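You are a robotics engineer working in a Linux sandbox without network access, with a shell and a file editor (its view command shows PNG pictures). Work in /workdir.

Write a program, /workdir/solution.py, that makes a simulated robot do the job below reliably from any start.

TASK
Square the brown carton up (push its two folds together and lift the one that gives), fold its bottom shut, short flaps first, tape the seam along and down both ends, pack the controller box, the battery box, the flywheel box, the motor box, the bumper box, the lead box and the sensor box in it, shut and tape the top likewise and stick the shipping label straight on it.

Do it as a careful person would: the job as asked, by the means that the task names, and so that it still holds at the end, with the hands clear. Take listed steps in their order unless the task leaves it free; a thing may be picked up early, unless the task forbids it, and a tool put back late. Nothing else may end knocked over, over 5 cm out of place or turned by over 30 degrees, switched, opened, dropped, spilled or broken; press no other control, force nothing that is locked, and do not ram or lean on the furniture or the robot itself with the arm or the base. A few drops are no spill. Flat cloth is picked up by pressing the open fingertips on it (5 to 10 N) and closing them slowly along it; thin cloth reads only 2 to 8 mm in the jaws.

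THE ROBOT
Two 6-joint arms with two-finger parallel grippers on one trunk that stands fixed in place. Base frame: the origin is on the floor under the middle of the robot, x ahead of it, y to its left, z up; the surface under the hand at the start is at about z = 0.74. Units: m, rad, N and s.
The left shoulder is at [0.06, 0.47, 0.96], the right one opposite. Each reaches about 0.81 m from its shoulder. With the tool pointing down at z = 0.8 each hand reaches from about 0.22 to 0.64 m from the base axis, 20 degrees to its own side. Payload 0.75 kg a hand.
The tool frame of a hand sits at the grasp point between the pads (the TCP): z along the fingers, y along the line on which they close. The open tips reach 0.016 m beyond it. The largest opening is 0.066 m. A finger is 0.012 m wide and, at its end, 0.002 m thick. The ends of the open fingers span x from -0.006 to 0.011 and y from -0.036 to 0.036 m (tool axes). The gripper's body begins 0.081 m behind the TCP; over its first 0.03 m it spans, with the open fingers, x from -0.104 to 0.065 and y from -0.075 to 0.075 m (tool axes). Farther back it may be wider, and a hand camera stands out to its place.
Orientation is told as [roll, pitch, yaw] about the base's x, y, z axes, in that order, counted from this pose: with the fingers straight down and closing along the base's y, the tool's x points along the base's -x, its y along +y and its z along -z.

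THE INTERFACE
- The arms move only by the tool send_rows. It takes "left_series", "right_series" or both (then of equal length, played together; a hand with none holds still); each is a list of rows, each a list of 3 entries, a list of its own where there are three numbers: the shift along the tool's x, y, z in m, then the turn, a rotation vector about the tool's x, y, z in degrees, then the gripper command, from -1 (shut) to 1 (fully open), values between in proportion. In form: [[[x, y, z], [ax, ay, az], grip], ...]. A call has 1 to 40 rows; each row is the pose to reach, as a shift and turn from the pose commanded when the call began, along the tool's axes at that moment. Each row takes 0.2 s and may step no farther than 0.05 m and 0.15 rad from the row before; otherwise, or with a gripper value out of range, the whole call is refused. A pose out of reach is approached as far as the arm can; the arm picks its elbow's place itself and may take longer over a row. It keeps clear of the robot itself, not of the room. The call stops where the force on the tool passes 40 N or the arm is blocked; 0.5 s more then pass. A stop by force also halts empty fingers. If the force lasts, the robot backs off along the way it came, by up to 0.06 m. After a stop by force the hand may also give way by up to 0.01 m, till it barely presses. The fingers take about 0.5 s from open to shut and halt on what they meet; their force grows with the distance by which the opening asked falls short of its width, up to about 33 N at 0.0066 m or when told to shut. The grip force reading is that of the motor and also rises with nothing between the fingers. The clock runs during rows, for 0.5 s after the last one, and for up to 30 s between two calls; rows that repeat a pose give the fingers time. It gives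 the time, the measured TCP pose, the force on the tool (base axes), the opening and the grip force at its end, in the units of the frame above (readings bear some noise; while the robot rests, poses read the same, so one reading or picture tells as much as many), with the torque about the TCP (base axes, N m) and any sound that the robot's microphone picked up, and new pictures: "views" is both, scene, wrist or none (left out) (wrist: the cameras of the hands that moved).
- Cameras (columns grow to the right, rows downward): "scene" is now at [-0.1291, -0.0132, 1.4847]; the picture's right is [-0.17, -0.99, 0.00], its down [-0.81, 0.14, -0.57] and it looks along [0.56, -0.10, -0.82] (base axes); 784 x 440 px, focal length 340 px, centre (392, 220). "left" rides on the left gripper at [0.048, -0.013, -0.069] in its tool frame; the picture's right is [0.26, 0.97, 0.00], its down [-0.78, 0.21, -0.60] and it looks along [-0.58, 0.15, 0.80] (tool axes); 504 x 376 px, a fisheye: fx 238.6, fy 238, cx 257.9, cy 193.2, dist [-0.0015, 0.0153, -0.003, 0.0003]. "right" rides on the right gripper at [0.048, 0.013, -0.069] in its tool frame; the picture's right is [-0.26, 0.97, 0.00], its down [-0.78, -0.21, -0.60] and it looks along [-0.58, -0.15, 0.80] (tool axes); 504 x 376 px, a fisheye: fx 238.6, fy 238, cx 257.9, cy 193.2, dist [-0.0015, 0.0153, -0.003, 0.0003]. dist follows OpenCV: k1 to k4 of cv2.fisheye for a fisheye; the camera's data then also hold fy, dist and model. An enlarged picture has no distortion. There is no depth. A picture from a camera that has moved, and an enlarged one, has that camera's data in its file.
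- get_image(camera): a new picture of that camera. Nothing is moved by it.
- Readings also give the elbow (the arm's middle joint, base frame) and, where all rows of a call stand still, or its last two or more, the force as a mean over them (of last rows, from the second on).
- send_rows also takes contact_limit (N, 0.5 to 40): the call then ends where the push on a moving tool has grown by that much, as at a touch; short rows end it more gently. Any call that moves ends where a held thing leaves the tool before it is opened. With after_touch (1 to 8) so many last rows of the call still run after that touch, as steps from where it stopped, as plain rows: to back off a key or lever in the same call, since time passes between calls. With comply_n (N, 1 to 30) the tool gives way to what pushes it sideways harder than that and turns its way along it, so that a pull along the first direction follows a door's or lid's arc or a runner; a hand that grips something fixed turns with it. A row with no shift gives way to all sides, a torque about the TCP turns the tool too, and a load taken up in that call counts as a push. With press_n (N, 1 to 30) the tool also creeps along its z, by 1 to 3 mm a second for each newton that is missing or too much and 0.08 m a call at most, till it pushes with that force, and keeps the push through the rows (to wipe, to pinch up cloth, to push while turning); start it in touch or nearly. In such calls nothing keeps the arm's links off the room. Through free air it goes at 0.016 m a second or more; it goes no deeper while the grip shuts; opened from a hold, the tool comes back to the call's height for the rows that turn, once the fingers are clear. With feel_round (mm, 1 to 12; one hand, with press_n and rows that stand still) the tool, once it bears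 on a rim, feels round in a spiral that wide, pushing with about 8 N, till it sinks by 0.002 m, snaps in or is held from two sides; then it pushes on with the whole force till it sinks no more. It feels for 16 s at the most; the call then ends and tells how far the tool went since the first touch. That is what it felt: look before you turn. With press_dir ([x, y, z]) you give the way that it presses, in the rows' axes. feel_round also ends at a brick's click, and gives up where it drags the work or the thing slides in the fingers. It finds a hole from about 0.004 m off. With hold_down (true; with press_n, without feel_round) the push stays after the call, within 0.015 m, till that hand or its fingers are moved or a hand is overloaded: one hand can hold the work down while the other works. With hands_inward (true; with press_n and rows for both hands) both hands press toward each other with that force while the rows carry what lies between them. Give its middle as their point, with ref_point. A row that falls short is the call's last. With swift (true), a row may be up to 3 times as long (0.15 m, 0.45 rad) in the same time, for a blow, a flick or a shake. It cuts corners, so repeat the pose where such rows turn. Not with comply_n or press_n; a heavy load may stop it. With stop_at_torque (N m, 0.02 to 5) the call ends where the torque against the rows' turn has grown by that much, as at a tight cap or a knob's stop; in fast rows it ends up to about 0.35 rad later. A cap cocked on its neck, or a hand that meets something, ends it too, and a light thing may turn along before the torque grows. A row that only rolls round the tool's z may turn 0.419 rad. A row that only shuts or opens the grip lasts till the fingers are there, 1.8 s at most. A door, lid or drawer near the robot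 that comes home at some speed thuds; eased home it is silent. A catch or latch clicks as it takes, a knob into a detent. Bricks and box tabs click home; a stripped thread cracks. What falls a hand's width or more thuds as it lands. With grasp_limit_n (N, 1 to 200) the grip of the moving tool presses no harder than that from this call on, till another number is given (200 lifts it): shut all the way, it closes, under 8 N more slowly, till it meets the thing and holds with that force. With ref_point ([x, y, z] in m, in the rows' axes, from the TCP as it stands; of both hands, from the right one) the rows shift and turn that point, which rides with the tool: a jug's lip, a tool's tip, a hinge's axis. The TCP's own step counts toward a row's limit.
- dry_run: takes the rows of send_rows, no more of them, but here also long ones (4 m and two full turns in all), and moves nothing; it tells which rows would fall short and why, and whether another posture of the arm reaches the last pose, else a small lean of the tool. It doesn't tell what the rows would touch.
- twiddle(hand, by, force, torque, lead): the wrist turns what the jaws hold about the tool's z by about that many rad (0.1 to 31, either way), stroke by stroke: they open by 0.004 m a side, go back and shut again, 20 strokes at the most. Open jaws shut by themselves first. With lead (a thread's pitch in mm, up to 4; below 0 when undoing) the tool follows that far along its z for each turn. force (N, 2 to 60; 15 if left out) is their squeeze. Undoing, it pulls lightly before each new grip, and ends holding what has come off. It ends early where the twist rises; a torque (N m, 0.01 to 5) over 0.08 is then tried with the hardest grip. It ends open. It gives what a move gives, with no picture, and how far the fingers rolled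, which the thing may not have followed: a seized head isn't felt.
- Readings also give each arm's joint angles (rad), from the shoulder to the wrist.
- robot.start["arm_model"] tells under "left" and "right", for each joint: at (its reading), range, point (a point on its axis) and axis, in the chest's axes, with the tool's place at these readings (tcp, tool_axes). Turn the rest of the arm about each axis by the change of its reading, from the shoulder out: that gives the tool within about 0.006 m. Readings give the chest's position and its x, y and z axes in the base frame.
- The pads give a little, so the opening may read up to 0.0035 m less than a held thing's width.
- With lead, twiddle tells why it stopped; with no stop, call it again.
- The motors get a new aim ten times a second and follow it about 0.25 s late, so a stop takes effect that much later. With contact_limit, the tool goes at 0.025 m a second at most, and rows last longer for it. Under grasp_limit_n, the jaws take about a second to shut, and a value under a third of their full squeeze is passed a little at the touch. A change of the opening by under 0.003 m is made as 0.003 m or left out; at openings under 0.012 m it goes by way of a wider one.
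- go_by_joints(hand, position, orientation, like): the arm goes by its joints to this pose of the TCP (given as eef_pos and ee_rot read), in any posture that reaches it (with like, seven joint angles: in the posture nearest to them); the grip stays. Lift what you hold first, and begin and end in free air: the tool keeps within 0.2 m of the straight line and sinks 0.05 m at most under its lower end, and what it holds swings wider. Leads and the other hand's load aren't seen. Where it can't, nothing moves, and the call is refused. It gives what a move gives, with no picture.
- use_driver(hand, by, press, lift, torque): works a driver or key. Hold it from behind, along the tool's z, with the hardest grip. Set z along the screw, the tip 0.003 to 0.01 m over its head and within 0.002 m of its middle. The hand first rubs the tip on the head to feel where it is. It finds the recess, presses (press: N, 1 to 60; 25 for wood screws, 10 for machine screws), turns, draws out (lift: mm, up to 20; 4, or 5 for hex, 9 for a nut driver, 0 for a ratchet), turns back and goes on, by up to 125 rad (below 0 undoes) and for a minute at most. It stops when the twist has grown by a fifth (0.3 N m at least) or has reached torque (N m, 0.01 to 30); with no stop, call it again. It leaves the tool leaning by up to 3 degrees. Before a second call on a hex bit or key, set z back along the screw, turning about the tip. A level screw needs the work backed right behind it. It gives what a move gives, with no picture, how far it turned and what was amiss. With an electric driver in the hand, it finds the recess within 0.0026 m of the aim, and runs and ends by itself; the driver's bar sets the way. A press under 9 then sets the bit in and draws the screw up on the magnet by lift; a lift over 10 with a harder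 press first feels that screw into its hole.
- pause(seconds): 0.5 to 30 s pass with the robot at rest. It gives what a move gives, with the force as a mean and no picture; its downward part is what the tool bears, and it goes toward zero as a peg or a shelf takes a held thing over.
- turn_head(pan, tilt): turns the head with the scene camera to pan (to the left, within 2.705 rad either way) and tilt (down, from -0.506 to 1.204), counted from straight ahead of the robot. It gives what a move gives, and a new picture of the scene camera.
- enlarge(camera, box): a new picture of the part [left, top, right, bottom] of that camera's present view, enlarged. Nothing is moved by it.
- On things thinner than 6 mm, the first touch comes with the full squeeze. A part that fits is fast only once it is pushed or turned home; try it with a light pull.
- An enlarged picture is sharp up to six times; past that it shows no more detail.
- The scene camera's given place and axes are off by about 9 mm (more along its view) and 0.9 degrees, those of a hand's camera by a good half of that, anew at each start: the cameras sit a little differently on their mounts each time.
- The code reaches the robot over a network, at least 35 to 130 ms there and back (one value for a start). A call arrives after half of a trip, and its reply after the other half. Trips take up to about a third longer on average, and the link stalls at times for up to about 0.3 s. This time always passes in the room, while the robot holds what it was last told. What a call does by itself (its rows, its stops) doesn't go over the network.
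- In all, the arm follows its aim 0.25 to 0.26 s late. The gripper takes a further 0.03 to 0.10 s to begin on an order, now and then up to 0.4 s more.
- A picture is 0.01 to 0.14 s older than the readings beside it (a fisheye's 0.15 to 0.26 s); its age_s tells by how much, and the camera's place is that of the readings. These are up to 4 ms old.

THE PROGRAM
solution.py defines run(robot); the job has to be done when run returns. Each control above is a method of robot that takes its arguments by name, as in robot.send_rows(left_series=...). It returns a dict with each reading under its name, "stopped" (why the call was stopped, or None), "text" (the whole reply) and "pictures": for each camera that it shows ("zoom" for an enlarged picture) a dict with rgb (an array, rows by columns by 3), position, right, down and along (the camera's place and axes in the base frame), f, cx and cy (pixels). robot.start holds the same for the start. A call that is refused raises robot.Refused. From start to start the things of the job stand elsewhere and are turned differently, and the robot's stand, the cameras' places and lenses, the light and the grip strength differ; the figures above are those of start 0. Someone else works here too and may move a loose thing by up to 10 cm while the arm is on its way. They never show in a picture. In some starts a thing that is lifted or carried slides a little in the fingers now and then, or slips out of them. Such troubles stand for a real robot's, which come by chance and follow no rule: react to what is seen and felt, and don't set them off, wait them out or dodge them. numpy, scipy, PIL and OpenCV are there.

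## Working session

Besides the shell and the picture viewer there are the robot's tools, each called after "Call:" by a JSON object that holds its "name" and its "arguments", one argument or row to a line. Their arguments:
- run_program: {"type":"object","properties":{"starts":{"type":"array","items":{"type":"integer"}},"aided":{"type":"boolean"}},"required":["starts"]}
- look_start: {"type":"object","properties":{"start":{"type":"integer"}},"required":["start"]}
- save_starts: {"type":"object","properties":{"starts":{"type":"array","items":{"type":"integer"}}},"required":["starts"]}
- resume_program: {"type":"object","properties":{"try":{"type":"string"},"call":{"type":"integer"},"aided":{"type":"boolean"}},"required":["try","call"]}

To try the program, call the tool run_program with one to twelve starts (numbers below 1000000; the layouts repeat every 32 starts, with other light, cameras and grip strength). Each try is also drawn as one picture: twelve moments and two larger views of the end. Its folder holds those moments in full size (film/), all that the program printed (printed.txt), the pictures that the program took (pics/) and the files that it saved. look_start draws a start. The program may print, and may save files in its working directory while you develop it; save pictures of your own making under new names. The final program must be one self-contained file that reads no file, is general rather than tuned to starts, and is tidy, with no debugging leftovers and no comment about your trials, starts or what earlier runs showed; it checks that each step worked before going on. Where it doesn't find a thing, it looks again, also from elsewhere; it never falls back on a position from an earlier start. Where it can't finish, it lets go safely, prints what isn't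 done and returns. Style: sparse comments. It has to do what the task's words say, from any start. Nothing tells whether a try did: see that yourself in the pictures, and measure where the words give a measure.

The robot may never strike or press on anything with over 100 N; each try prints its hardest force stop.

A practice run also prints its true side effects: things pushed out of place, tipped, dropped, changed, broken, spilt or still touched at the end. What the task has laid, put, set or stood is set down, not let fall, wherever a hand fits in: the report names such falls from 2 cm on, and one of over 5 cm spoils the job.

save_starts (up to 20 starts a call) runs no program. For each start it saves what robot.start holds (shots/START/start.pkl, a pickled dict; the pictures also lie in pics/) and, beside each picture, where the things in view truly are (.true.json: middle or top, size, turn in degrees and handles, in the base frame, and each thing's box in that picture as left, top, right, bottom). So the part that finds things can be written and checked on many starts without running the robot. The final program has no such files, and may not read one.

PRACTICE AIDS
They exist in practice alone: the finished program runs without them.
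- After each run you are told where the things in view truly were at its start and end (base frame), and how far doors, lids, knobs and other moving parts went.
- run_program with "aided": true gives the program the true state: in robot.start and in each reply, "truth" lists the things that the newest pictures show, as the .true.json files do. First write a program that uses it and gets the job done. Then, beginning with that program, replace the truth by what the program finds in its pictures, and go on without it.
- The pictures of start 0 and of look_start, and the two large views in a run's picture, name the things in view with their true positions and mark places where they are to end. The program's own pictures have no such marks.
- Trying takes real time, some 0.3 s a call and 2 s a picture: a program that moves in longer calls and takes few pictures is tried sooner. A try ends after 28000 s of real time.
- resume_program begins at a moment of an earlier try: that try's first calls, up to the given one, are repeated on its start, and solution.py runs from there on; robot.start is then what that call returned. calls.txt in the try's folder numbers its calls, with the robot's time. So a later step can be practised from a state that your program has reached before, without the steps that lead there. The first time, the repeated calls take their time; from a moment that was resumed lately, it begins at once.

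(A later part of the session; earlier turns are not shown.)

```bash
cd /workdir; cat src/job.py
```

```text
# ------------------------------------------------------------------ the job

BODY = vec(0.248, 0.178, 0.109)
STATIONS = {"open": (vec(0.395, -0.11, 0), -92), "stand": (vec(0.35, -0.05, 0), 105), "tape": (vec(0.395, -0.14, 0), 125),
            "turn": (vec(0.455, -0.05, 0), 95), "pack": (vec(0.37, -0.005, 0), 122), "label": (vec(0.37, -0.025, 0), 119)}

STACKS = ((-0.07, 26, 0.024), (0.007, 8, 0.0), (0.078, -14, -0.02))  # place on the carton's axis; the hand's lean and offset there
STACK_OF = dict(zip(BOXES, (0, 0, 1, 1, 2, 2, 1)))
FLOOR = TABLE + 0.006


def on_table(centre, yaw, size):
    return Block((*centre[:2], TABLE + size[2] / 2), yaw, size)


def across(box, turn):
    """The width of a box between jaws that are turned so far from its length."""
    return box.size[1 - int(round(turn / 90)) % 2]


def span(box, turn, roll):
    """The widest that jaws can close on a box which they meet askew."""
    skew = rad(abs(wrap(turn, 90)))
    return across(box, turn) / np.cos(skew) / np.cos(rad(roll)) + 0.014 * np.tan(skew)


def box_grasp(box, turn, lean, roll=0, slide=0.0):
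    """The open hand round a box, its x turned from the box's length, its wrist leaning that way."""
    way = heading(box.yaw + turn)
    R = expm(way * rad(roll)) @ frame(leaning(way, lean), x=way)
    pad = box.centre + slide * way
    lowest = 0.005 + 0.01 * np.cos(rad(lean)) + 0.008 * abs(np.sin(rad(lean))) + 0.015 * abs(np.sin(rad(roll)))
    pad[2] = max(pad[2], box.top - box.size[2] + lowest)
    return Pose(pad - R @ PAD, R, min(OPEN, span(box, turn, roll) + 0.024))


def jaws(box):
    return Block(box.centre, box.yaw, (0.03, box.size[1] + 0.052, 0.1))


def pick_path(box, *how):
    grasp = box_grasp(box, *how)
    return [grasp.moved(0.025 * EZ - 0.055 * grasp.R[:, 2]), grasp.moved(0.028 * EZ), grasp, grasp.moved(0.06 * EZ)]


def put_path(box, lean, roll, slide=0.0):
    """Down at a slant, which drags a box that hangs by one end level again; then straight up."""
    down = box_grasp(box, 0, lean, roll, slide)
    return [down.moved(0.075 * EZ - 2 * slide * heading(box.yaw)), down, down.moved(0.06 * EZ)]


class Job:
    def __init__(self, robot):
        self.rig = Rig(robot)
        self.things = self.rig.things
        self.eyes = self.edges = self.flat = self.tube = self.carton = self.label = None
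        self.gun = self.gun_home = self.gun_width = None
        self.droop, self.held = 0.0, None
        self.levels, self.unpacked = [FLOOR] * 3, list(BOXES)
        self.far = 0.1365

    # -------------------------------------------------------------- looking

    def calibrate(self):
        rig = self.rig
        self.things["leaflet"] = Block((0.92, 0, 0.9), 0, (0.4, 0.7, 0.4))
        self.things["clutter"] = Block((0.55, 0, 0.78), 0, (0.7, 1.4, 0.08))
        rig.rest(*HANDS)
        eyes = self.eyes = Eyes(rig)
        for _ in range(3):
            centre, yaw, _ = eyes.scene().find_flat()
            frame_points = on_table(centre, yaw, (0.47, 0.33, 0.01)).corners()
            shots = [("scene", None, eyes.scene(frame_points))]
            centre, yaw, _ = shots[0][2].find_flat(centre, yaw)
            for h in HANDS:
                views = []
                for q in eyes.viewpoints(h, centre, 8):
                    rig.travel(h, q)
                    views.append((h, eyes.hand(h), rig.joints(h)))
                rig.rest(h)
                eyes.white[h] = np.median([view.white for _, view, _ in views], 0)
                shots += [(h, q, View(view.picture, view.position, view.axes, eyes.white[h])) for _, view, q in views]
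            pickle.dump(([(h, q, v.picture) for h, q, v in shots], eyes.whole, rig.robot.truth), open("cal.dat", "wb"))  #D
            (centre, yaw), shares = eyes.calibrate(shots, centre, yaw)
            now = eyes.scene(frame_points).find_flat(centre, yaw)
            if np.median(shares) > 0.4 and now[2] > 0.5 and norm(now[0] - centre) < 0.004:
                self.flat = now[:2]
                del self.things["clutter"]
                return
        raise Failed("the cameras cannot be calibrated on the flat carton")

    def floor_at(self, point):
        return TABLE + 0.011 * ("flat" in self.things and self.things["flat"].distance(vec(*point[:2], TABLE + 0.005)) < 0)

    def spot_box(self, view, name, near=None):
        box, share = view.find_box(name, near, TABLE if near is None else self.floor_at(near))
        if near is None and box and self.floor_at(box.centre) > TABLE:
            box, share = view.find_box(name, box.centre, self.floor_at(box.centre))
        cmp_box(self.rig, name, box, share, near is not None)  #D
        if share > 0.5:
            self.things[name] = box
        return share > 0.5

    def see_boxes(self):
        """Looks at the boxes on the table; gives the names of those that are not to be seen where they were."""
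        self.rig.rest(*HANDS)
        views = [self.eyes.scene(cuboid((0.24, 0.72), ys, (TABLE,))) for ys in ((-0.2, self.edges[1]), (-0.66, 0.0))]
        before = {k: self.things[k].centre if k in self.things else EZ for k in self.unpacked if not (self.held and k == self.held[1])}
        return [k for k in before if not any(self.spot_box(view, k) for view in views) or norm(self.things[k].centre - before[k]) > 0.015]

    def survey(self):
        """Finds the table's edges and all the things of the job."""
        eyes = self.eyes
        ends, side = eyes.scene().find_table()
        self.edges = ends[:, 0].max(), side
        self.note_flat(eyes.scene(on_table(*self.flat, (0.6, 0.46, 0.01)).corners()))
        right = eyes.scene(cuboid((0.26, 0.8), (-0.66, 0.0), (TABLE, TABLE + 0.08)))
        self.note_gun(right)
        self.note_label(right)
        for name in self.see_boxes():
            if name not in self.things:
                self.seek_box(name)
        cmp_all(self)  #D

    def note_flat(self, view):
        centre, yaw, share = view.find_flat()
        if share < 0.45:
            raise Failed("the flat carton is not to be seen")
        self.flat, self.things["flat"] = (centre, yaw), on_table(centre, yaw, (0.41, 0.273, 0.012))

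    def note_gun(self, view):
        centre, yaw, share = view.find_gun()
        if share > 0.4:
            self.gun = centre, yaw
            self.things["handle"] = on_table(centre, yaw, (0.13, 0.024, 0.046))
            self.things["roll"] = on_table(centre + rot_z(rad(yaw)) @ vec(0.155, 0.013, 0), yaw, (0.175, 0.115, 0.06))
        return share > 0.4

    def note_label(self, view):
        centre, yaw, share = view.find_label(self.label)
        if share > 0.5:
            self.label = centre, yaw
            self.things["feeder"] = on_table(centre + 0.013 * heading(yaw + 90), yaw, (0.135, 0.155, 0.085))
        return share > 0.5

    def search_table(self, found, what):
        """Looks all over the table, with the arms out of the way and then with the hands' cameras."""
        self.rig.rest(*HANDS)
        for y in (0.3, -0.05, -0.4):
            if found(self.eyes.scene(cuboid((0.22, 0.8), (y - 0.33, y + 0.33), (TABLE,)))):
                return
        for h, x, y in (("left", 0.45, 0.3), ("left", 0.55, 0.05), ("right", 0.55, -0.15), ("right", 0.45, -0.4)):
            seen = found(self.eyes.peer(h, vec(x, y, TABLE), vec(0.2, 0, -1), 0.4, (0.25, 0.38)))
            self.rig.rest(h)
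            if seen:
                return
        raise Failed(f"the {what} is not to be seen")

    def seek_box(self, name):
        self.things.pop(name, None)
        self.see_boxes()
        if name not in self.things:
            self.search_table(lambda view: self.spot_box(view, name), name + " box")

    # -------------------------------------------------------------- boxes

    def grasps(self, h, name, askew=False):
        box = self.things[name]
        tilts = list(itertools.product((0, -15, 15, -30, 30), (0, -12, 12))) if askew else [(0, 0)]
        options = [(turn + skew, lean, roll) for turn in (0, 90, 180, 270) for skew, roll in tilts
                   for lean in (-30, -20, -10, 0, 10, 20, 30, 38, 45) if span(box, turn + skew, roll) < 0.0605]
        return self.rig.ranked(h, lambda *how: pick_path(box, *how), options, ignore=(name, "flat", "leaflet", OTHER[h]),
                               cost=lambda turn, lean, roll: 0.015 * abs(wrap(turn, 90)) + 0.003 * abs(lean) + 0.03 * abs(roll))

    def packing_grasps(self, name, box):
        """Grasps with which the left hand can put this box on its stack."""
        _, lean, slide = STACKS[STACK_OF[name]]
        width = max(k for k in box.size[:2] if k < 0.0605)
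        options = [(turn, lean + more, 0, slide) for turn in (0, 90, 180, 270) for more in (0, -3, 3) if across(box, turn) == width]
        return self.rig.ranked("left", lambda *how: pick_path(box, *how), options, ignore=(name, "leaflet", "right"),
                               cost=lambda turn, tilt, *_: 0.03 * abs(tilt - lean))

    def holds(self, h, box, how):
        return across(box, how[0]) - 0.006 < self.rig.width(h) < span(box, how[0], how[2]) + 0.003

    def take(self, h, name, how, q):
        """Takes a box up; False if it is no longer where it was, or not in the jaws."""
        rig, planned = self.rig, self.things[name]
        rig.grip(**{h: box_grasp(planned, *how).gap})
        rig.travel(h, q)
        seen = self.spot_box(self.eyes.hand(h), name, planned.centre)
        box = self.things[name]
        turned = wrap(box.yaw - planned.yaw, 90 if box.size[0] == box.size[1] else 180)
        if not seen or box.size[2] != planned.size[2] or abs(turned) > 15:
            self.seek_box(name)
            return False
        box = Block(box.centre, planned.yaw + turned, box.size)
        _, above, grasp, lifted = pick_path(box, *how)
        rig.move(**{h: above}, shift=0.012)
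        rig.settle(h)
        if rig.move(**{h: grasp}, shift=0.007):
            rig.grip(3, **{h: SHUT})
        cmp_grasp(rig, h, name, box, how)  #D
        width = across(box, how[0])
        holds = self.holds(h, box, how)
        rig.move(**{h: lifted.moved(gap=SHUT) if holds else [rig.aim(h).moved(gap=grasp.gap), lifted]}, shift=0.012)
        if not (holds and self.holds(h, box, how)):
            self.seek_box(name)
            return False
        home = Block(box.centre, box.yaw + 90 * round(how[0] / 90), (box.size[:2].sum() - width, width, box.size[2]))
        self.held = h, name, home, how[1:]
        self.things[name] = Block(-EZ, 0, home.size)
        rig.arm[h].carry([(*PAD, norm(home.corners() - grasp.p - grasp.R @ PAD).max() - 0.005)], weight=0.8)
        return True

    def holds_box(self):
        h, _, home, _ = self.held
        return self.rig.width(h) > home.size[1] - 0.008

    def release(self, spot, down):
        h, name, *_ = self.held
        self.rig.arm[h].carry()
        self.rig.grip(2, **{h: down.gap})
        self.things[name], self.held = spot, None

    def put(self, spot=None):
        """Sets the box in the hand down, or back where it was if something is in the way; looks for it if it was lost."""
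        rig, (h, name, home, how) = self.rig, self.held
        path = start, down, above = put_path(spot or home, *how)
        rig.travel(h, rig.choose(h, lambda: path, [()], ignore=("table", *self.things))[1], pace=0.8)
        rig.settle(h, tries=1)
        for share in (0.6, 0.48, 0.36, 0.24, 0.12):
            if self.holds_box():
                rig.move(**{h: down.moved(share * (start.p - down.p), SHUT)}, shift=0.006)
            if spot and self.holds_box() and rig.pose(h).p[2] - down.p[2] > max(0.075 * share + 0.009, 0.016):
                log("   put blocked", share, rig.lag(h))  #D
                rig.move(**{h: start.moved(gap=SHUT)}, shift=0.01)
                self.put()
                self.see_boxes()
                return
        if self.holds_box():
            rig.lower(h, down, (0.004, 0, -0.004))
        placed = self.holds_box()
        self.release(spot or home, down)
        rig.move(**{h: above}, shift=0.012)
        cmp_box(rig, name, spot or home, 1, "put")  #D
        if not placed:
            self.seek_box(name)

    def shift_box(self, h, name, spots, askew=False):
        """Moves a box to the first of the spots (centre, yaw) that suits; False if there is none."""
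        box, rig = self.things[name], self.rig
        others = [self.things[k] for k in self.unpacked if k != name]
        for how, q in self.grasps(h, name, askew)[:6]:
            width = across(box, how[0])
            size = vec(box.size[:2].sum() - width, width, box.size[2])
            for centre, yaw in spots:
                spot = Block((*centre[:2], self.floor_at(centre) + size[2] / 2), yaw, size)
                if any(min(jaws(spot).gap(b), jaws(b).gap(spot)) < 0 or spot.gap(b) < 0.012 for b in others):
                    continue
                if rig.rate(h, put_path(spot, *how[1:]), ignore=(name, "flat", OTHER[h]))[0] > 1.6:
                    log("shift", name, h, how, spot.centre, yaw)  #D
                    rig.rest(OTHER[h])
                    if self.take(h, name, how, q):
                        self.put(spot)
                    return True
        return False

    def flat_way(self):
        """The places through which the flat carton goes to where it is opened, with room for a hand beside the gun."""
        (start, yaw), (goal, turned) = self.flat, STATIONS["open"]
        tools = [self.things[k] for k in ("handle", "roll", "feeder") if k in self.things]
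        goal = goal + TABLE * EZ
        while any(min(tool.gap(on_table(goal, turned, (0.43, 0.29, 0))), tool.gap(on_table(goal + 0.205 * heading(turned), turned, (0.1, 0.11, 0)))) < 0 for tool in tools):
            goal = goal + 0.005 * EY
        y = max(start[1], goal[1])
        return [(start, yaw), (vec(start[0], y, TABLE), yaw), (vec(goal[0], y, TABLE), turned), (goal, turned)]

    def work_room(self):
        """The parts of the table that the carton and the hands will need."""
        room = [on_table(at, axis, BODY + (0.07, 0.07, 0)) for name, (at, axis) in STATIONS.items() if name != "open"]
        if self.carton:
            return room
        way = self.flat_way()
        centre, yaw = way[-1]
        return room + [on_table(centre - 0.25 * heading(yaw), yaw, (0.12, 0.15, 0.1))] + [on_table(*place, (0.43, 0.3, 0.1)) for place in way]

    def parking(self, name, room):
        """Spots outside the room, those with the most space round them and in easy reach first."""
        (near, left), spots = self.edges, []
        others = [self.things[k] for k in self.unpacked if k != name]
        for centre in cuboid(np.arange(near + 0.05, 0.62, 0.015), np.arange(0.12, min(left - 0.04, 0.58), 0.015), (0,)):
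            for yaw in (0, 90):
                spot = on_table(centre, yaw, self.things[name].size)
                rim = min(left - spot.corners()[:, 1].max(), spot.corners()[:, 0].min() - near)
                if rim > 0.018 and min(spot.gap(b) for b in room) > 0.005:
                    reach = norm(centre[:2] - shoulder("left")[:2])
                    cost = (0.4 * max(reach - 0.42, 0) - 0.1 * centre[1] - min(rim, 0.045)
                            - min([0.04, *(spot.gap(b) for b in others)]) + 0.01 * (yaw > 0))
                    spots += [(cost, centre, yaw), (cost, centre, yaw + 180)]
        return [spot[1:] for spot in sorted(spots, key=lambda spot: spot[0])]

    def clear(self):
        """Moves the boxes out of the carton's way, to where the left hand can get them."""
        relay = [(vec(x, y, 0), yaw) for x, y in ((0.37, 0.0), (0.4, 0.02), (0.34, -0.03), (0.42, -0.03)) for yaw in range(0, 360, 30)]
        for _ in range(30):
            room = self.work_room()
            astray = [k for k in BOXES if min(self.things[k].gap(b) for b in room) < 0 or not self.grasps("left", k)]
            if not astray:
                self.rig.rest(*HANDS)
                before = {k: b.centre for k, b in self.things.items()}
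                self.survey()
                if all(norm(self.things[k].centre - before[k]) < 0.015 for k in before):
                    return
                continue
            astray.sort(key=lambda k: (self.floor_at(self.things[k].centre) == TABLE, -self.things[k].centre[1]))
            beside = [k for k in BOXES if any(k != a and self.things[k].gap(self.things[a]) < 0.04 for a in astray)]
            if not (any(self.shift_box("left", k, self.parking(k, room)) for k in astray)
                    or any(self.shift_box(h, k, relay, askew) for askew in (False, True) for k in astray for h in HANDS[::-1])
                    or any(self.shift_box("left", k, self.parking(k, room)) for k in beside)):
                break
        raise Failed("the boxes cannot be cleared out of the way")

    def keep_clear(self):
        """Moves boxes aside that have got into the standing carton's way."""
        self.see_boxes()
        room = self.work_room()
        for name in self.unpacked:
            if min(self.things[name].gap(b) for b in room) < -0.02:
                self.shift_box("left", name, self.parking(name, room))
        self.rig.rest("left")
```

```bash
cd /workdir; sed -n 1,460p src/job2.py
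```

```text
    # -------------------------------------------------------------- erecting the carton

    def see_tube(self, shears):
        """Looks at the lying carton; True if it is where it was."""
        (centre, yaw, _), shape = self.tube, functools.partial(tube, far=self.far)
        view = self.eyes.scene(on_table(centre + 0.04 * heading(yaw), yaw, (0.56, 0.4, 0.2)).corners())
        shear, found, turned, share = view.find_card(shape, shears, centre, yaw)
        if len(shears) > 1 and shear > 2:
            shear, found, turned, share = view.find_card(shape, shear + np.arange(-9, 10, 3), found, turned)
        cmp_tube(self.rig, found, turned, shear, share)  #D
        if share < 0.35:
            raise Failed("the carton is not to be seen")
        self.tube = found, turned, shear
        reach = 0.17 * np.cos(rad(shear))
        self.things["flat"] = on_table(found + reach / 2 * heading(turned), turned, (0.244 + abs(reach), 0.273, 0.008 + 0.17 * np.sin(rad(shear))))
        return norm(found - centre) < 0.006 and abs(turned - yaw) < 3

    def slide_flat(self):
        rig = self.rig
        for _ in range(5):
            centre, yaw, _ = self.tube
            self.flat = centre + 0.085 * heading(yaw), yaw
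            way = self.flat_way()
            off = way[-1][0] - self.flat[0]
            if abs(off[0]) < 0.015 and -0.03 < off[1] < 0.007 and abs(way[-1][1] - yaw) < 4:
                return
            plans, goals = rig.agree(lambda h, *how: sliding(h, way, *how), [()], list(itertools.product((-10, 0, 10, 20, 30), (0, 180))),
                                     lambda lean, twist: 0.004 * abs(lean), ("flat",))
            paths = {h: sliding(h, way, *plans[h]) for h in HANDS}
            rig.enter(goals, 0.04)
            if self.see_tube((2,)):
                rig.both(lambda h: paths[h][1])
                rig.both(lambda h: paths[h][2:], shift=0.008, turn=0.04)
                self.tube = way[-1][0] - 0.085 * heading(way[-1][1]), way[-1][1], 2
            rig.rest(*HANDS)
            self.see_tube((2,))
        raise Failed("the flat carton cannot be brought to its place")

    def touch_table(self, poses):
        """Sets both hands down on the table; the heights at which they stop correct the arms' own."""
        rig = self.rig
        rig.both(lambda h: poses[h].moved(0.014 * EZ), shift=0.01)
        rig.settle(*HANDS)
        for h in HANDS:
            for depth in np.arange(-0.008, 0.02, 0.003):
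                rig.move(**{h: poses[h].moved(-depth * EZ)}, shift=0.004)
                if rig.lag(h)[2] < -0.004:
                    error = rig.pose(h).tip[2] - 0.011 * abs(poses[h].R[2, 0]) - TABLE
                    log("touch", h, round(error * 1000, 1), rig.lag(h), rig.force(h))  #D
                    rig.arm[h].base = rig.arm[h].base - error * EZ
                    break
        rig.both(lambda h: poses[h].moved(0.006 * EZ))

    def open_flat(self, fold, u, force):
        rig = self.rig
        self.touch_table({h: at_fold(h, fold, u, -0.022) for h in HANDS})
        rig.both(lambda h: [at_fold(h, fold, u, squeeze, lift) for squeeze, lift in ((-0.012, 0), (0.008, 0), (0.012, 0.022))], shift=0.004)
        for squeeze in np.arange(0.018, 0.09, 0.006):
            if not rig.both(lambda h: at_fold(h, fold, u, squeeze, 0.022), shift=0.004):
                return False
            apart = (rig.pose("right").tip - rig.pose("left").tip) @ u
            log(f"  squeeze {squeeze:.3f} apart {apart:.4f} F {rig.force('left') @ u:.0f} {rig.force('right') @ u:.0f} z {rig.pose('left').tip[2] - TABLE:.4f} {rig.pose('right').tip[2] - TABLE:.4f}", truth_of(rig, "back wall"))  #D
            if (rig.force("right") - rig.force("left")) @ u > 2 * force or apart < 0.4:
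                break
        return True

    def square(self):
        """Pushes the folds together, raises the one that gives, and bends the tube past square so that it stays."""
        rig = self.rig
        self.tube = self.flat[0] - 0.085 * heading(self.flat[1]), self.flat[1], 2
        for force in (24, 28, 24, 31, 21, 28, 0):
            self.see_tube((2, 20, 35, 50, 70, 90))
            if self.tube[2] < 10:
                self.slide_flat()
            centre, yaw, shear = self.tube
            if shear > 84:
                return
            u = heading(yaw)
            fold, first = centre - 0.12 * u, max(shear, 30)

            def path(h, slide):
                start = at_fold(h, fold, u, -0.022) if shear < 10 else at_corner(h, fold, u, shear).moved(SIDE[h] * 0.02 * u)
                bend = [at_corner(h, fold + slide * u, u, angle) for angle in range(100, 141, 10) if h == "right"]
                return [start.moved(0.05 * EZ), start.moved(0.004 * EZ)] + raising(h, fold, u, first, slide) + bend

            plans, goals = rig.agree(path, [(slide,) for slide in np.arange(0, 0.21, 0.03)], ignore=("flat", "table"),
                                     cost=lambda slide: 3 * abs((centre + slide * u)[1] + 0.06))
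            paths, foot = {h: path(h, *plans[h]) for h in HANDS}, fold + plans["left"][0] * u
            rig.enter(goals, SHUT)
            if not self.see_tube((shear,)):
                continue
            if self.open_flat(fold, u, force) if shear < 10 else rig.both(lambda h: paths[h][1], shift=0.01):
                rig.both(lambda h: paths[h][2:10], shift=0.008)
                tr(rig, "back wall")  #D
                rig.move(right=at_corner("right", foot, u, 97), shift=0.005)
                stop = rig.aim("left")
                rig.move(left=[stop.moved(0.002 * EZ - 0.03 * u), stop.moved(0.06 * EZ - 0.06 * u), stop.moved(0.2 * EZ - 0.16 * u)], shift=0.01)
                rig.move(right=paths["right"][10:], shift=0.008)
                rig.pause(5)
                tr(rig, "back wall"); rep(rig, "bent", "right")  #D
                rig.move(right=[at_corner("right", foot, u, angle).moved((0.008 + (130 - angle) * 0.0003) * EZ) for angle in range(130, 79, -10)], shift=0.01)
                self.tube = foot + 0.12 * u, yaw, 90
            rig.both(lambda h: [rig.pose(h).moved(SIDE[h] * 0.02 * u + up * EZ) for up in (0.01, 0.08)])
            self.things["flat"] = on_table(self.tube[0], yaw, (0.3, 0.273, 0.18 if self.tube[2] > 10 else 0.012))
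            rig.rest(*HANDS)
        raise Failed("the carton will not stay square")

    def see_carton(self, *states):
        """Looks at the standing carton, whose flaps are in one of the states; True if it is where it was."""
        was = self.carton
        view = self.eyes.scene(Block(was.at(), 0, (0.42, 0.56, 0.3)).corners())
        angles, centre, axis, share = view.find_card(was.shape, states or [was.angles], was.centre, was.axis)
        cmp_carton(self.rig, centre, axis, angles, share)  #D
        if share < 0.3:
            raise Failed("the carton is not to be seen")
        self.place(Carton(centre, axis, was.rim, angles))
        return norm(centre - was.centre) < 0.007 and abs(axis - was.axis) < 3

    def see_flaps(self):
        """Looks at how far the upper flaps are folded; gives the near one's angle."""
        self.see_carton(*((short, near, short, far) for short, near, far in (
            (0, 0, 0), (45, 0, 0), (70, 5, 5), (90, 0, 0), (87, 0, 50), (87, 50, 50), (87, 70, 70), (90, 90, 90))))
        return self.carton.angles[1]

    def place(self, carton):
        self.things.pop("flat", None)
        self.carton, self.things["carton"] = carton, carton.block()

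    def stands(self, felt):
        """Whether the carton that was being tipped now stands; it is looked at unless the hands have felt that."""
        if felt is None:
            view = self.eyes.scene(cuboid((0.2, 0.62), (-0.36, 0.24), (TABLE, TABLE + 0.28)))
            up = view.find_card(self.carton.shape, [self.carton.angles], self.carton.centre, self.carton.axis)[3]
            down = view.find_card(functools.partial(tube, far=self.far), [self.tube[2]], *self.tube[:2])[3]
            log("stands", round(up, 2), round(down, 2))  #D
            felt = up >= down
        self.things.pop("flat" if felt else "carton", None)
        return felt

    def stand_up(self, rim=ON_FLAPS):
        """Takes the lying carton by its near short flaps and stands it up, with these on top."""
        rig, (at, axis) = self.rig, STATIONS["stand"]
        goal = Carton((max(at[0], self.edges[0] + 0.09), at[1]), axis, rim)
        ways = list(itertools.product((15, 22, 29, 36), (90, 82, 74, 66)))
        for _ in range(4):
            self.see_tube((self.tube[2],))
            plans, goals = rig.agree(lambda h, *how: sum(standing_up(h, *self.tube, self.far, goal, *how), []), ways,
                                     cost=lambda pitch, most: 0.004 * pitch - 0.015 * (most - 90), ignore=("flat",))
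            paths = {h: standing_up(h, *self.tube, self.far, goal, *plans[h]) for h in HANDS}
            rig.enter(goals, 0.055)
            if not self.see_tube((self.tube[2],)):
                continue
            rig.both(lambda h: paths[h][0][1])
            rig.settle(*HANDS)
            if rig.both(lambda h: paths[h][0][2], shift=0.01):
                rig.grip(3, left=SHUT, right=SHUT)
            rep(rig, "pinch")  #D
            if all(0.0012 < rig.width(h) < 0.006 for h in HANDS):
                rig.both(lambda h: paths[h][1], shift=0.012)
                rep(rig, "stood")  #D
                stood = all(0.0012 < rig.width(h) < 0.006 and norm(rig.lag(h)) < 0.02 for h in HANDS)
                rig.grip(2, left=0.045, right=0.045)
                rig.both(lambda h: paths[h][2], shift=0.012)
                self.place(goal)
                rig.rest(*HANDS)
                if self.stands(stood or None):
                    return
            else:
                rig.grip(2, left=0.055, right=0.055)
                rig.both(lambda h: paths[h][0][0], shift=0.012)
                rig.rest(*HANDS)
        raise Failed("the carton cannot be stood up")

    def drag(self, at, axis, within=0.012):
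        """Slides the carton along by its near long flap."""
        rig = self.rig
        for _ in range(5):
            self.see_carton()
            carton = self.carton
            if norm((carton.centre - at)[:2]) < within and abs(carton.axis - axis) < 250 * within:
                return
            rig.rest("left")
            how, q = rig.choose("right", lambda *how: dragging(carton, at, axis, *how), ignore=("carton",),
                                options=itertools.product((-30, -15, 0, 15, 30), (-30, -15, 0, 15, 30), (1, -1)),
                                cost=lambda first, last, flip: 0.003 * (abs(first) + abs(last)) + 0.02 * abs(first - last))
            above, pinch, *way, clear = dragging(carton, at, axis, *how)
            rig.enter({"right": q}, above.gap)
            if not self.see_carton():
                continue
            rig.settle("right")
            if rig.move(right=pinch, shift=0.01):
                rig.grip(3, right=SHUT)
            log("drag", how); rep(rig, "pinch", "right")  #D
            if 0.0012 < rig.width("right") < 0.006:
                rig.move(right=way, shift=0.008, turn=0.04)
                self.place(carton.toward(at, axis))
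                above = clear
            rig.grip(2, right=above.gap)
            rig.move(right=above, shift=0.012)
            rig.rest("right")
        raise Failed("the carton cannot be brought to its place")

    def shove(self, at, axis, within=0.015):
        """Slides and turns the shut carton between both hands, by a quarter turn at a time; it trails them a little."""
        rig = self.rig
        for _ in range(8):
            self.see_carton()
            turn = axis - self.carton.axis
            if norm((self.carton.centre - at)[:2]) < within and abs(turn) < 300 * within:
                return self.place(self.carton.toward(self.carton.centre, self.carton.axis % 180))
            goal = self.carton.axis + turn / np.ceil(abs(turn) / 105 + 0.01) + np.clip(turn, -3.5, 3.5)
            plans, goals = rig.agree(lambda h, *how: cornering(h, self.carton, at, goal, *how), [(45,), (135,), (225,), (315,)],
                                     list(itertools.product((0, 10, 20, 30), (1, -1))), lambda corner, lean, flip: 0.004 * lean, ("carton",))
            rig.enter(goals, OPEN)
            if self.see_carton():
                paths = {h: cornering(h, self.carton, at, goal, *plans[h]) for h in HANDS}
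                rig.both(lambda h: paths[h][:2], shift=0.012)
                rig.settle(*HANDS)
                if rig.both(lambda h: paths[h][2:-2], shift=0.006, turn=0.05):
                    rep(rig, "shoved")  #D
                    rig.both(lambda h: paths[h][-2:], shift=0.012)
                    self.place(self.carton.toward(at, goal))
                else:
                    rig.withdraw(*HANDS, by=0.08)
            rig.rest(*HANDS)
        raise Failed("the carton cannot be brought to its place")

    # -------------------------------------------------------------- flaps

    def approach(self, build, own, cost=None, gap=SHUT):
        """Brings both hands to the start of their paths on the carton; gives each hand's option."""
        for _ in range(4):
            self.see_carton()
            plans, goals = self.rig.agree(lambda h, *how: build(h, self.carton, *how), [()], own, cost, ("carton",))
            self.rig.enter(goals, gap)
            if self.see_carton():
                return plans
        raise Failed("the carton does not stay in its place")

    def crease_short_flaps(self, most):
        """Bends the empty carton's short flaps far inward, so that they spring back to level."""
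        rig = self.rig

        def path(h, carton, steep):
            return ([short_flap(h, carton, 0, steep, off=0.045)] + [short_flap(h, carton, a, steep) for a in np.linspace(0, most, 16)])

        plans = self.approach(path, [(-5,), (0,), (5,)], lambda steep: 0.01 * abs(steep))
        paths = {h: path(h, self.carton, *plans[h]) for h in HANDS}
        rig.both(lambda h: paths[h][0])
        rig.settle(*HANDS)
        if rig.both(lambda h: paths[h][1:], shift=0.008):
            rig.pause(14)
        rep(rig, "creased"); tr(rig, "bottom flap")  #D
        rig.both(lambda h: paths[h][-2:7:-1] + [short_flap(h, self.carton, 45, *plans[h], reach=0.08, off=0.07)], shift=0.012)
        self.place(Carton(self.carton.centre, self.carton.axis, ON_FLAPS, (87, 0, 87, 0)))
        rig.rest(*HANDS)

    def turn_flaps(self, plans, first, last):
        """Folds long flaps, with each soft arm led ahead by as much as it trails; False if one jams."""
        rig, carton = self.rig, self.carton
        for angle in np.linspace(first, last, 1 + int(round((last - first) / 9))):
            inward = {h: long_flap(h, carton, angle, *how, off=-1).p - long_flap(h, carton, angle, *how, off=0).p for h, how in plans.items()}
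            lead = {h: max(rig.lag(h) @ inward[h], 0) for h in plans}
            log(f"  flap {angle:.0f} lead", {h: round(k * 1000) for h, k in lead.items()}, truth_of(rig, "front top flap" if carton.rim == UPRIGHT else "front bottom flap"), truth_of(rig, "back top flap" if carton.rim == UPRIGHT else "back bottom flap"))  #D
            if max(lead.values()) > 0.033 or not rig.move(**{h: long_flap(h, carton, angle, *plans[h], off=-lead[h]) for h in plans}, shift=0.006):
                return False
        return True

    def let_go(self):
        """Takes both hands off the flaps, up and outward."""
        rig = self.rig
        rig.both(lambda h: [rig.pose(h).moved(k * (0.5 * EZ - rig.pose(h).R[:, 2])) for k in (0.005, 0.07)], shift=0.01)
        rig.rest(*HANDS)
        return False

    def fold_long_flaps(self):
        """Shuts both long flaps and leaves the left hand on them; False if they jam."""
        rig = self.rig

        def path(h, carton, *how):
            return ([long_flap(h, carton, 0, *how, off=0.045)] + [long_flap(h, carton, a, *how, off=-0.02) for a in range(0, 91, 15)]
                    + [straddling(carton, 0.01)] * (h == "left"))

        plans = self.approach(path, list(itertools.product((0, 15, 30, 45, 60), (41, 49))), lambda skew, lean: 0.004 * skew)
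        rig.both(lambda h: long_flap(h, self.carton, 0, *plans[h], off=0.02))
        rig.settle(*HANDS)
        return self.hold_shut(plans) if self.turn_flaps(plans, 0, 90) else self.let_go()

    def hold_shut(self, plans):
        """The left hand takes over both long flaps, and the right one leaves."""
        rig = self.rig
        rep(rig, "long"); tr(rig, "flap")  #D
        rig.pause(6)
        rig.move(left=[long_flap("left", self.carton, 90, *plans["left"], off=0.005), straddling(self.carton, 0.01)], shift=0.008)
        rig.bear("left", straddling(self.carton), 12)
        heights = [rig.pose(h).tip[2] - self.carton.at()[2] for h in HANDS]
        rig.move(right=[long_flap("right", self.carton, 90, *plans["right"], off=k) for k in (0.012, 0.09)])
        self.place(Carton(self.carton.centre, self.carton.axis, self.carton.rim, CLOSED))
        rig.rest("right")
        rep(rig, "hold", "left")  #D
        log("heights", np.round(heights, 3))  #D
        self.see_carton()
        return max(heights) < 0.019 and rig.pose("left").tip[2] < self.carton.at()[2] + 0.019 or self.let_go()

    def close_bottom(self):
        for most in (154, 160, 165):
            if self.see_flaps() < 30:
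                self.drag(*STATIONS["stand"], 0.05)
                self.crease_short_flaps(most)
                self.drag(*self.taping_station())
            if self.fold_long_flaps():
                return
        raise Failed("the bottom flaps will not shut")

    # -------------------------------------------------------------- tape

    def see_gun(self):
        """Looks at the lying tape gun; True if it is where it was."""
        was = self.gun
        if not (was and self.note_gun(self.eyes.scene(on_table(was[0] + 0.08 * heading(was[1]), 0, (0.5, 0.5, 0.06)).corners()))):
            self.search_table(self.note_gun, "tape gun")
            return False
        cmp_gun(self.rig, *self.gun, 1)  #D
        return norm(self.gun[0] - was[0]) < 0.008 and abs(self.gun[1] - was[1]) < 5

    def rate_stroke(self, carton, slant):
        path = [rolling(carton, *place) for part in tape_stroke(carton, slant) for place in part]
        return self.rig.rate("right", path, ("carton", "handle", "roll", "table", "left"), [1])

    def can_tape(self, carton, score=1.5):
        rig, arm = self.rig, self.rig.arm["right"]
        self.things["carton"] = carton.block()
        scores = [rig.rate("left", [straddling(carton)], ("carton", "right"))]
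        arm.carry(*GUN_LOAD)
        scores.append(self.rate_stroke(carton, 28))
        arm.carry()
        return min(k for k, _ in scores) > score and bool(self.gun_ways())

    def taping_station(self):
        """The place nearest to the usual one where the carton can be taped, with the gun and the feeder where they are."""
        self.see_gun()
        (at, axis), offs = STATIONS["tape"], cuboid(range(-2, 5), range(-2, 7), range(-2, 3))
        at = at + max(self.edges[0] + 0.115 - at[0], 0) * EX
        cartons = (Carton(at + 0.013 * off, axis + 3 * off[2], self.carton.rim, CLOSED) for off in sorted(offs, key=norm))
        tools = [self.things[k] for k in ("handle", "roll", "feeder") if k in self.things]
        found = next((c for c in cartons if min(tool.distance(c.at(up=0.02 - c.rim)) for tool in tools) > 0.17 and self.can_tape(c, 1.75)), None)
        self.place(self.carton)
        if found is None:
            raise Failed("there is no room for taping the carton")
        log("station", found.centre, found.axis)  #D
        return found.centre, found.axis

    def holds_gun(self):
        return 0.017 < self.rig.width("right") < 0.032

    def gun_ways(self):
        return self.rig.ranked("right", lambda raised: gun_path(*self.gun, raised), [(0,), (10,), (20,), (30,)],
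                               lambda raised: 0.002 * raised, ("handle", "roll", "table", "left"))

    def take_gun(self):
        rig = self.rig
        for _ in range(6):
            self.see_gun()
            ways = self.gun_ways()
            if not ways:
                break
            (raised,), q = ways[0]
            rig.enter({"right": q}, 0.056)
            centre, yaw = self.gun
            if not self.see_gun():
                continue
            start, above, _, grasp, lifted = gun_path(centre, yaw, raised)
            rig.move(right=above)
            rig.settle("right")
            if rig.move(right=grasp, shift=0.008):
                rig.grip(3, right=SHUT)
            rep(rig, "gun", "right")  #D
            if self.holds_gun():
                self.gun_home, self.gun_width = self.gun_home or (centre, yaw), rig.width("right")
                rig.arm["right"].carry(*GUN_LOAD)
                rig.move(right=lifted.moved(gap=SHUT), shift=0.012)
                if self.holds_gun():
                    del self.things["handle"], self.things["roll"]
                    return
                self.hand_is_empty("right")
            else:
                rig.move(right=[grasp, start])
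        raise Failed("the tape gun cannot be taken up")

    def hand_is_empty(self, h):
        self.rig.arm[h].carry()
        self.rig.grip(2, **{h: OPEN})
        self.rig.rest(h)

    def put_gun(self):
        """Lays the gun back where it was taken from; if it has slipped out, takes it up again first."""
        rig = self.rig
        for _ in range(4):
            if not self.holds_gun():
                self.hand_is_empty("right")
                self.take_gun()
            (raised,), q = rig.choose("right", lambda raised: gun_path(*self.gun_home, raised)[::-1], [(0,), (10,), (20,), (30,)],
                                      lambda raised: 0.002 * raised, ("table", "left", "feeder", "leaflet"))
            start, above, near, grasp, _ = gun_path(*self.gun_home, raised)
            rig.travel("right", q, pace=0.7)
            rig.move(right=near.moved(gap=SHUT), shift=0.012)
            rig.settle("right")
            if self.holds_gun():
                rig.move(right=grasp.moved(0.001 * EZ, SHUT), shift=0.004)
                rig.arm["right"].carry()
                rig.grip(2, right=SHUT)
                rig.grip(3, right=grasp.gap)
                rig.move(right=[above, start], shift=0.012)
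                self.gun, self.gun_home = self.gun_home, None
                self.see_gun()
                rig.rest("right")
                return
        raise Failed("the tape gun cannot be laid back")

    def roll(self, along, up, tilt, inward=0.0, down=0.0):
        """Moves the roller; True if tape is heard to come off. The gun's twist in the jaws shows in their opening."""
        rig = self.rig
        self.gun_width = min(self.gun_width, rig.width("right"))
        twist = 0 if down else np.sign(along) * min(4000 * (rig.width("right") - self.gun_width), 15)
        pose = rolling(self.carton, along, up, tilt, inward, down, twist)
        moved = rig.move(right=pose.moved((self.droop - 0.001 * abs(twist) * (inward > 0)) * self.carton.out(NEAR), push=pose.push), shift=0.005, turn=0.03)
        rep_roller(self, twist, inward)  #D
        if not (moved and self.holds_gun()):
            raise Failed("the tape gun has caught or slipped")
        return "rip" in rig.heard

    def roll_strip(self, force):
        """Leans on the right end till the tape takes, and lays it up that wall and along the seam; False if none comes off."""
        rig = self.rig
        rated = [(*self.rate_stroke(self.carton, slant), slant) for slant in (16, 22, 28, 36, 44)]
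        score, q, slant = max(rated, key=lambda r: r[0] - 0.008 * r[2])
        if not score:
            return False
        log("slant", slant)  #D
        before, wall, edge, seam, away = tape_stroke(self.carton, slant)
        rig.travel("right", q, pace=0.7)
        for self.droop, most in ((0.004, 5), (0.016, 5), (-0.008, 5), (0.004, 8), (0.016, 8), (0.028, 8)):
            self.roll(*before[-1])
            rig.settle("right", within=0.003, tries=2)
            push = next((push for push in np.arange(0, most, 1.5) if self.roll(*wall[0], push)), None)
            if push is not None:
                for more, place in zip((2.5, 3, 3.5, 3.5, 3.5), wall[1:]):
                    self.roll(*place, push + more)
                for place in edge:
                    self.roll(*place)
                rig.settle("right", within=0.003, tries=2)
                for place in seam:
                    self.roll(*place, down=force)
                for place in away:
                    self.roll(*place)
                return True
        for place in before[::-1]:
            self.roll(*place)
        return False
```

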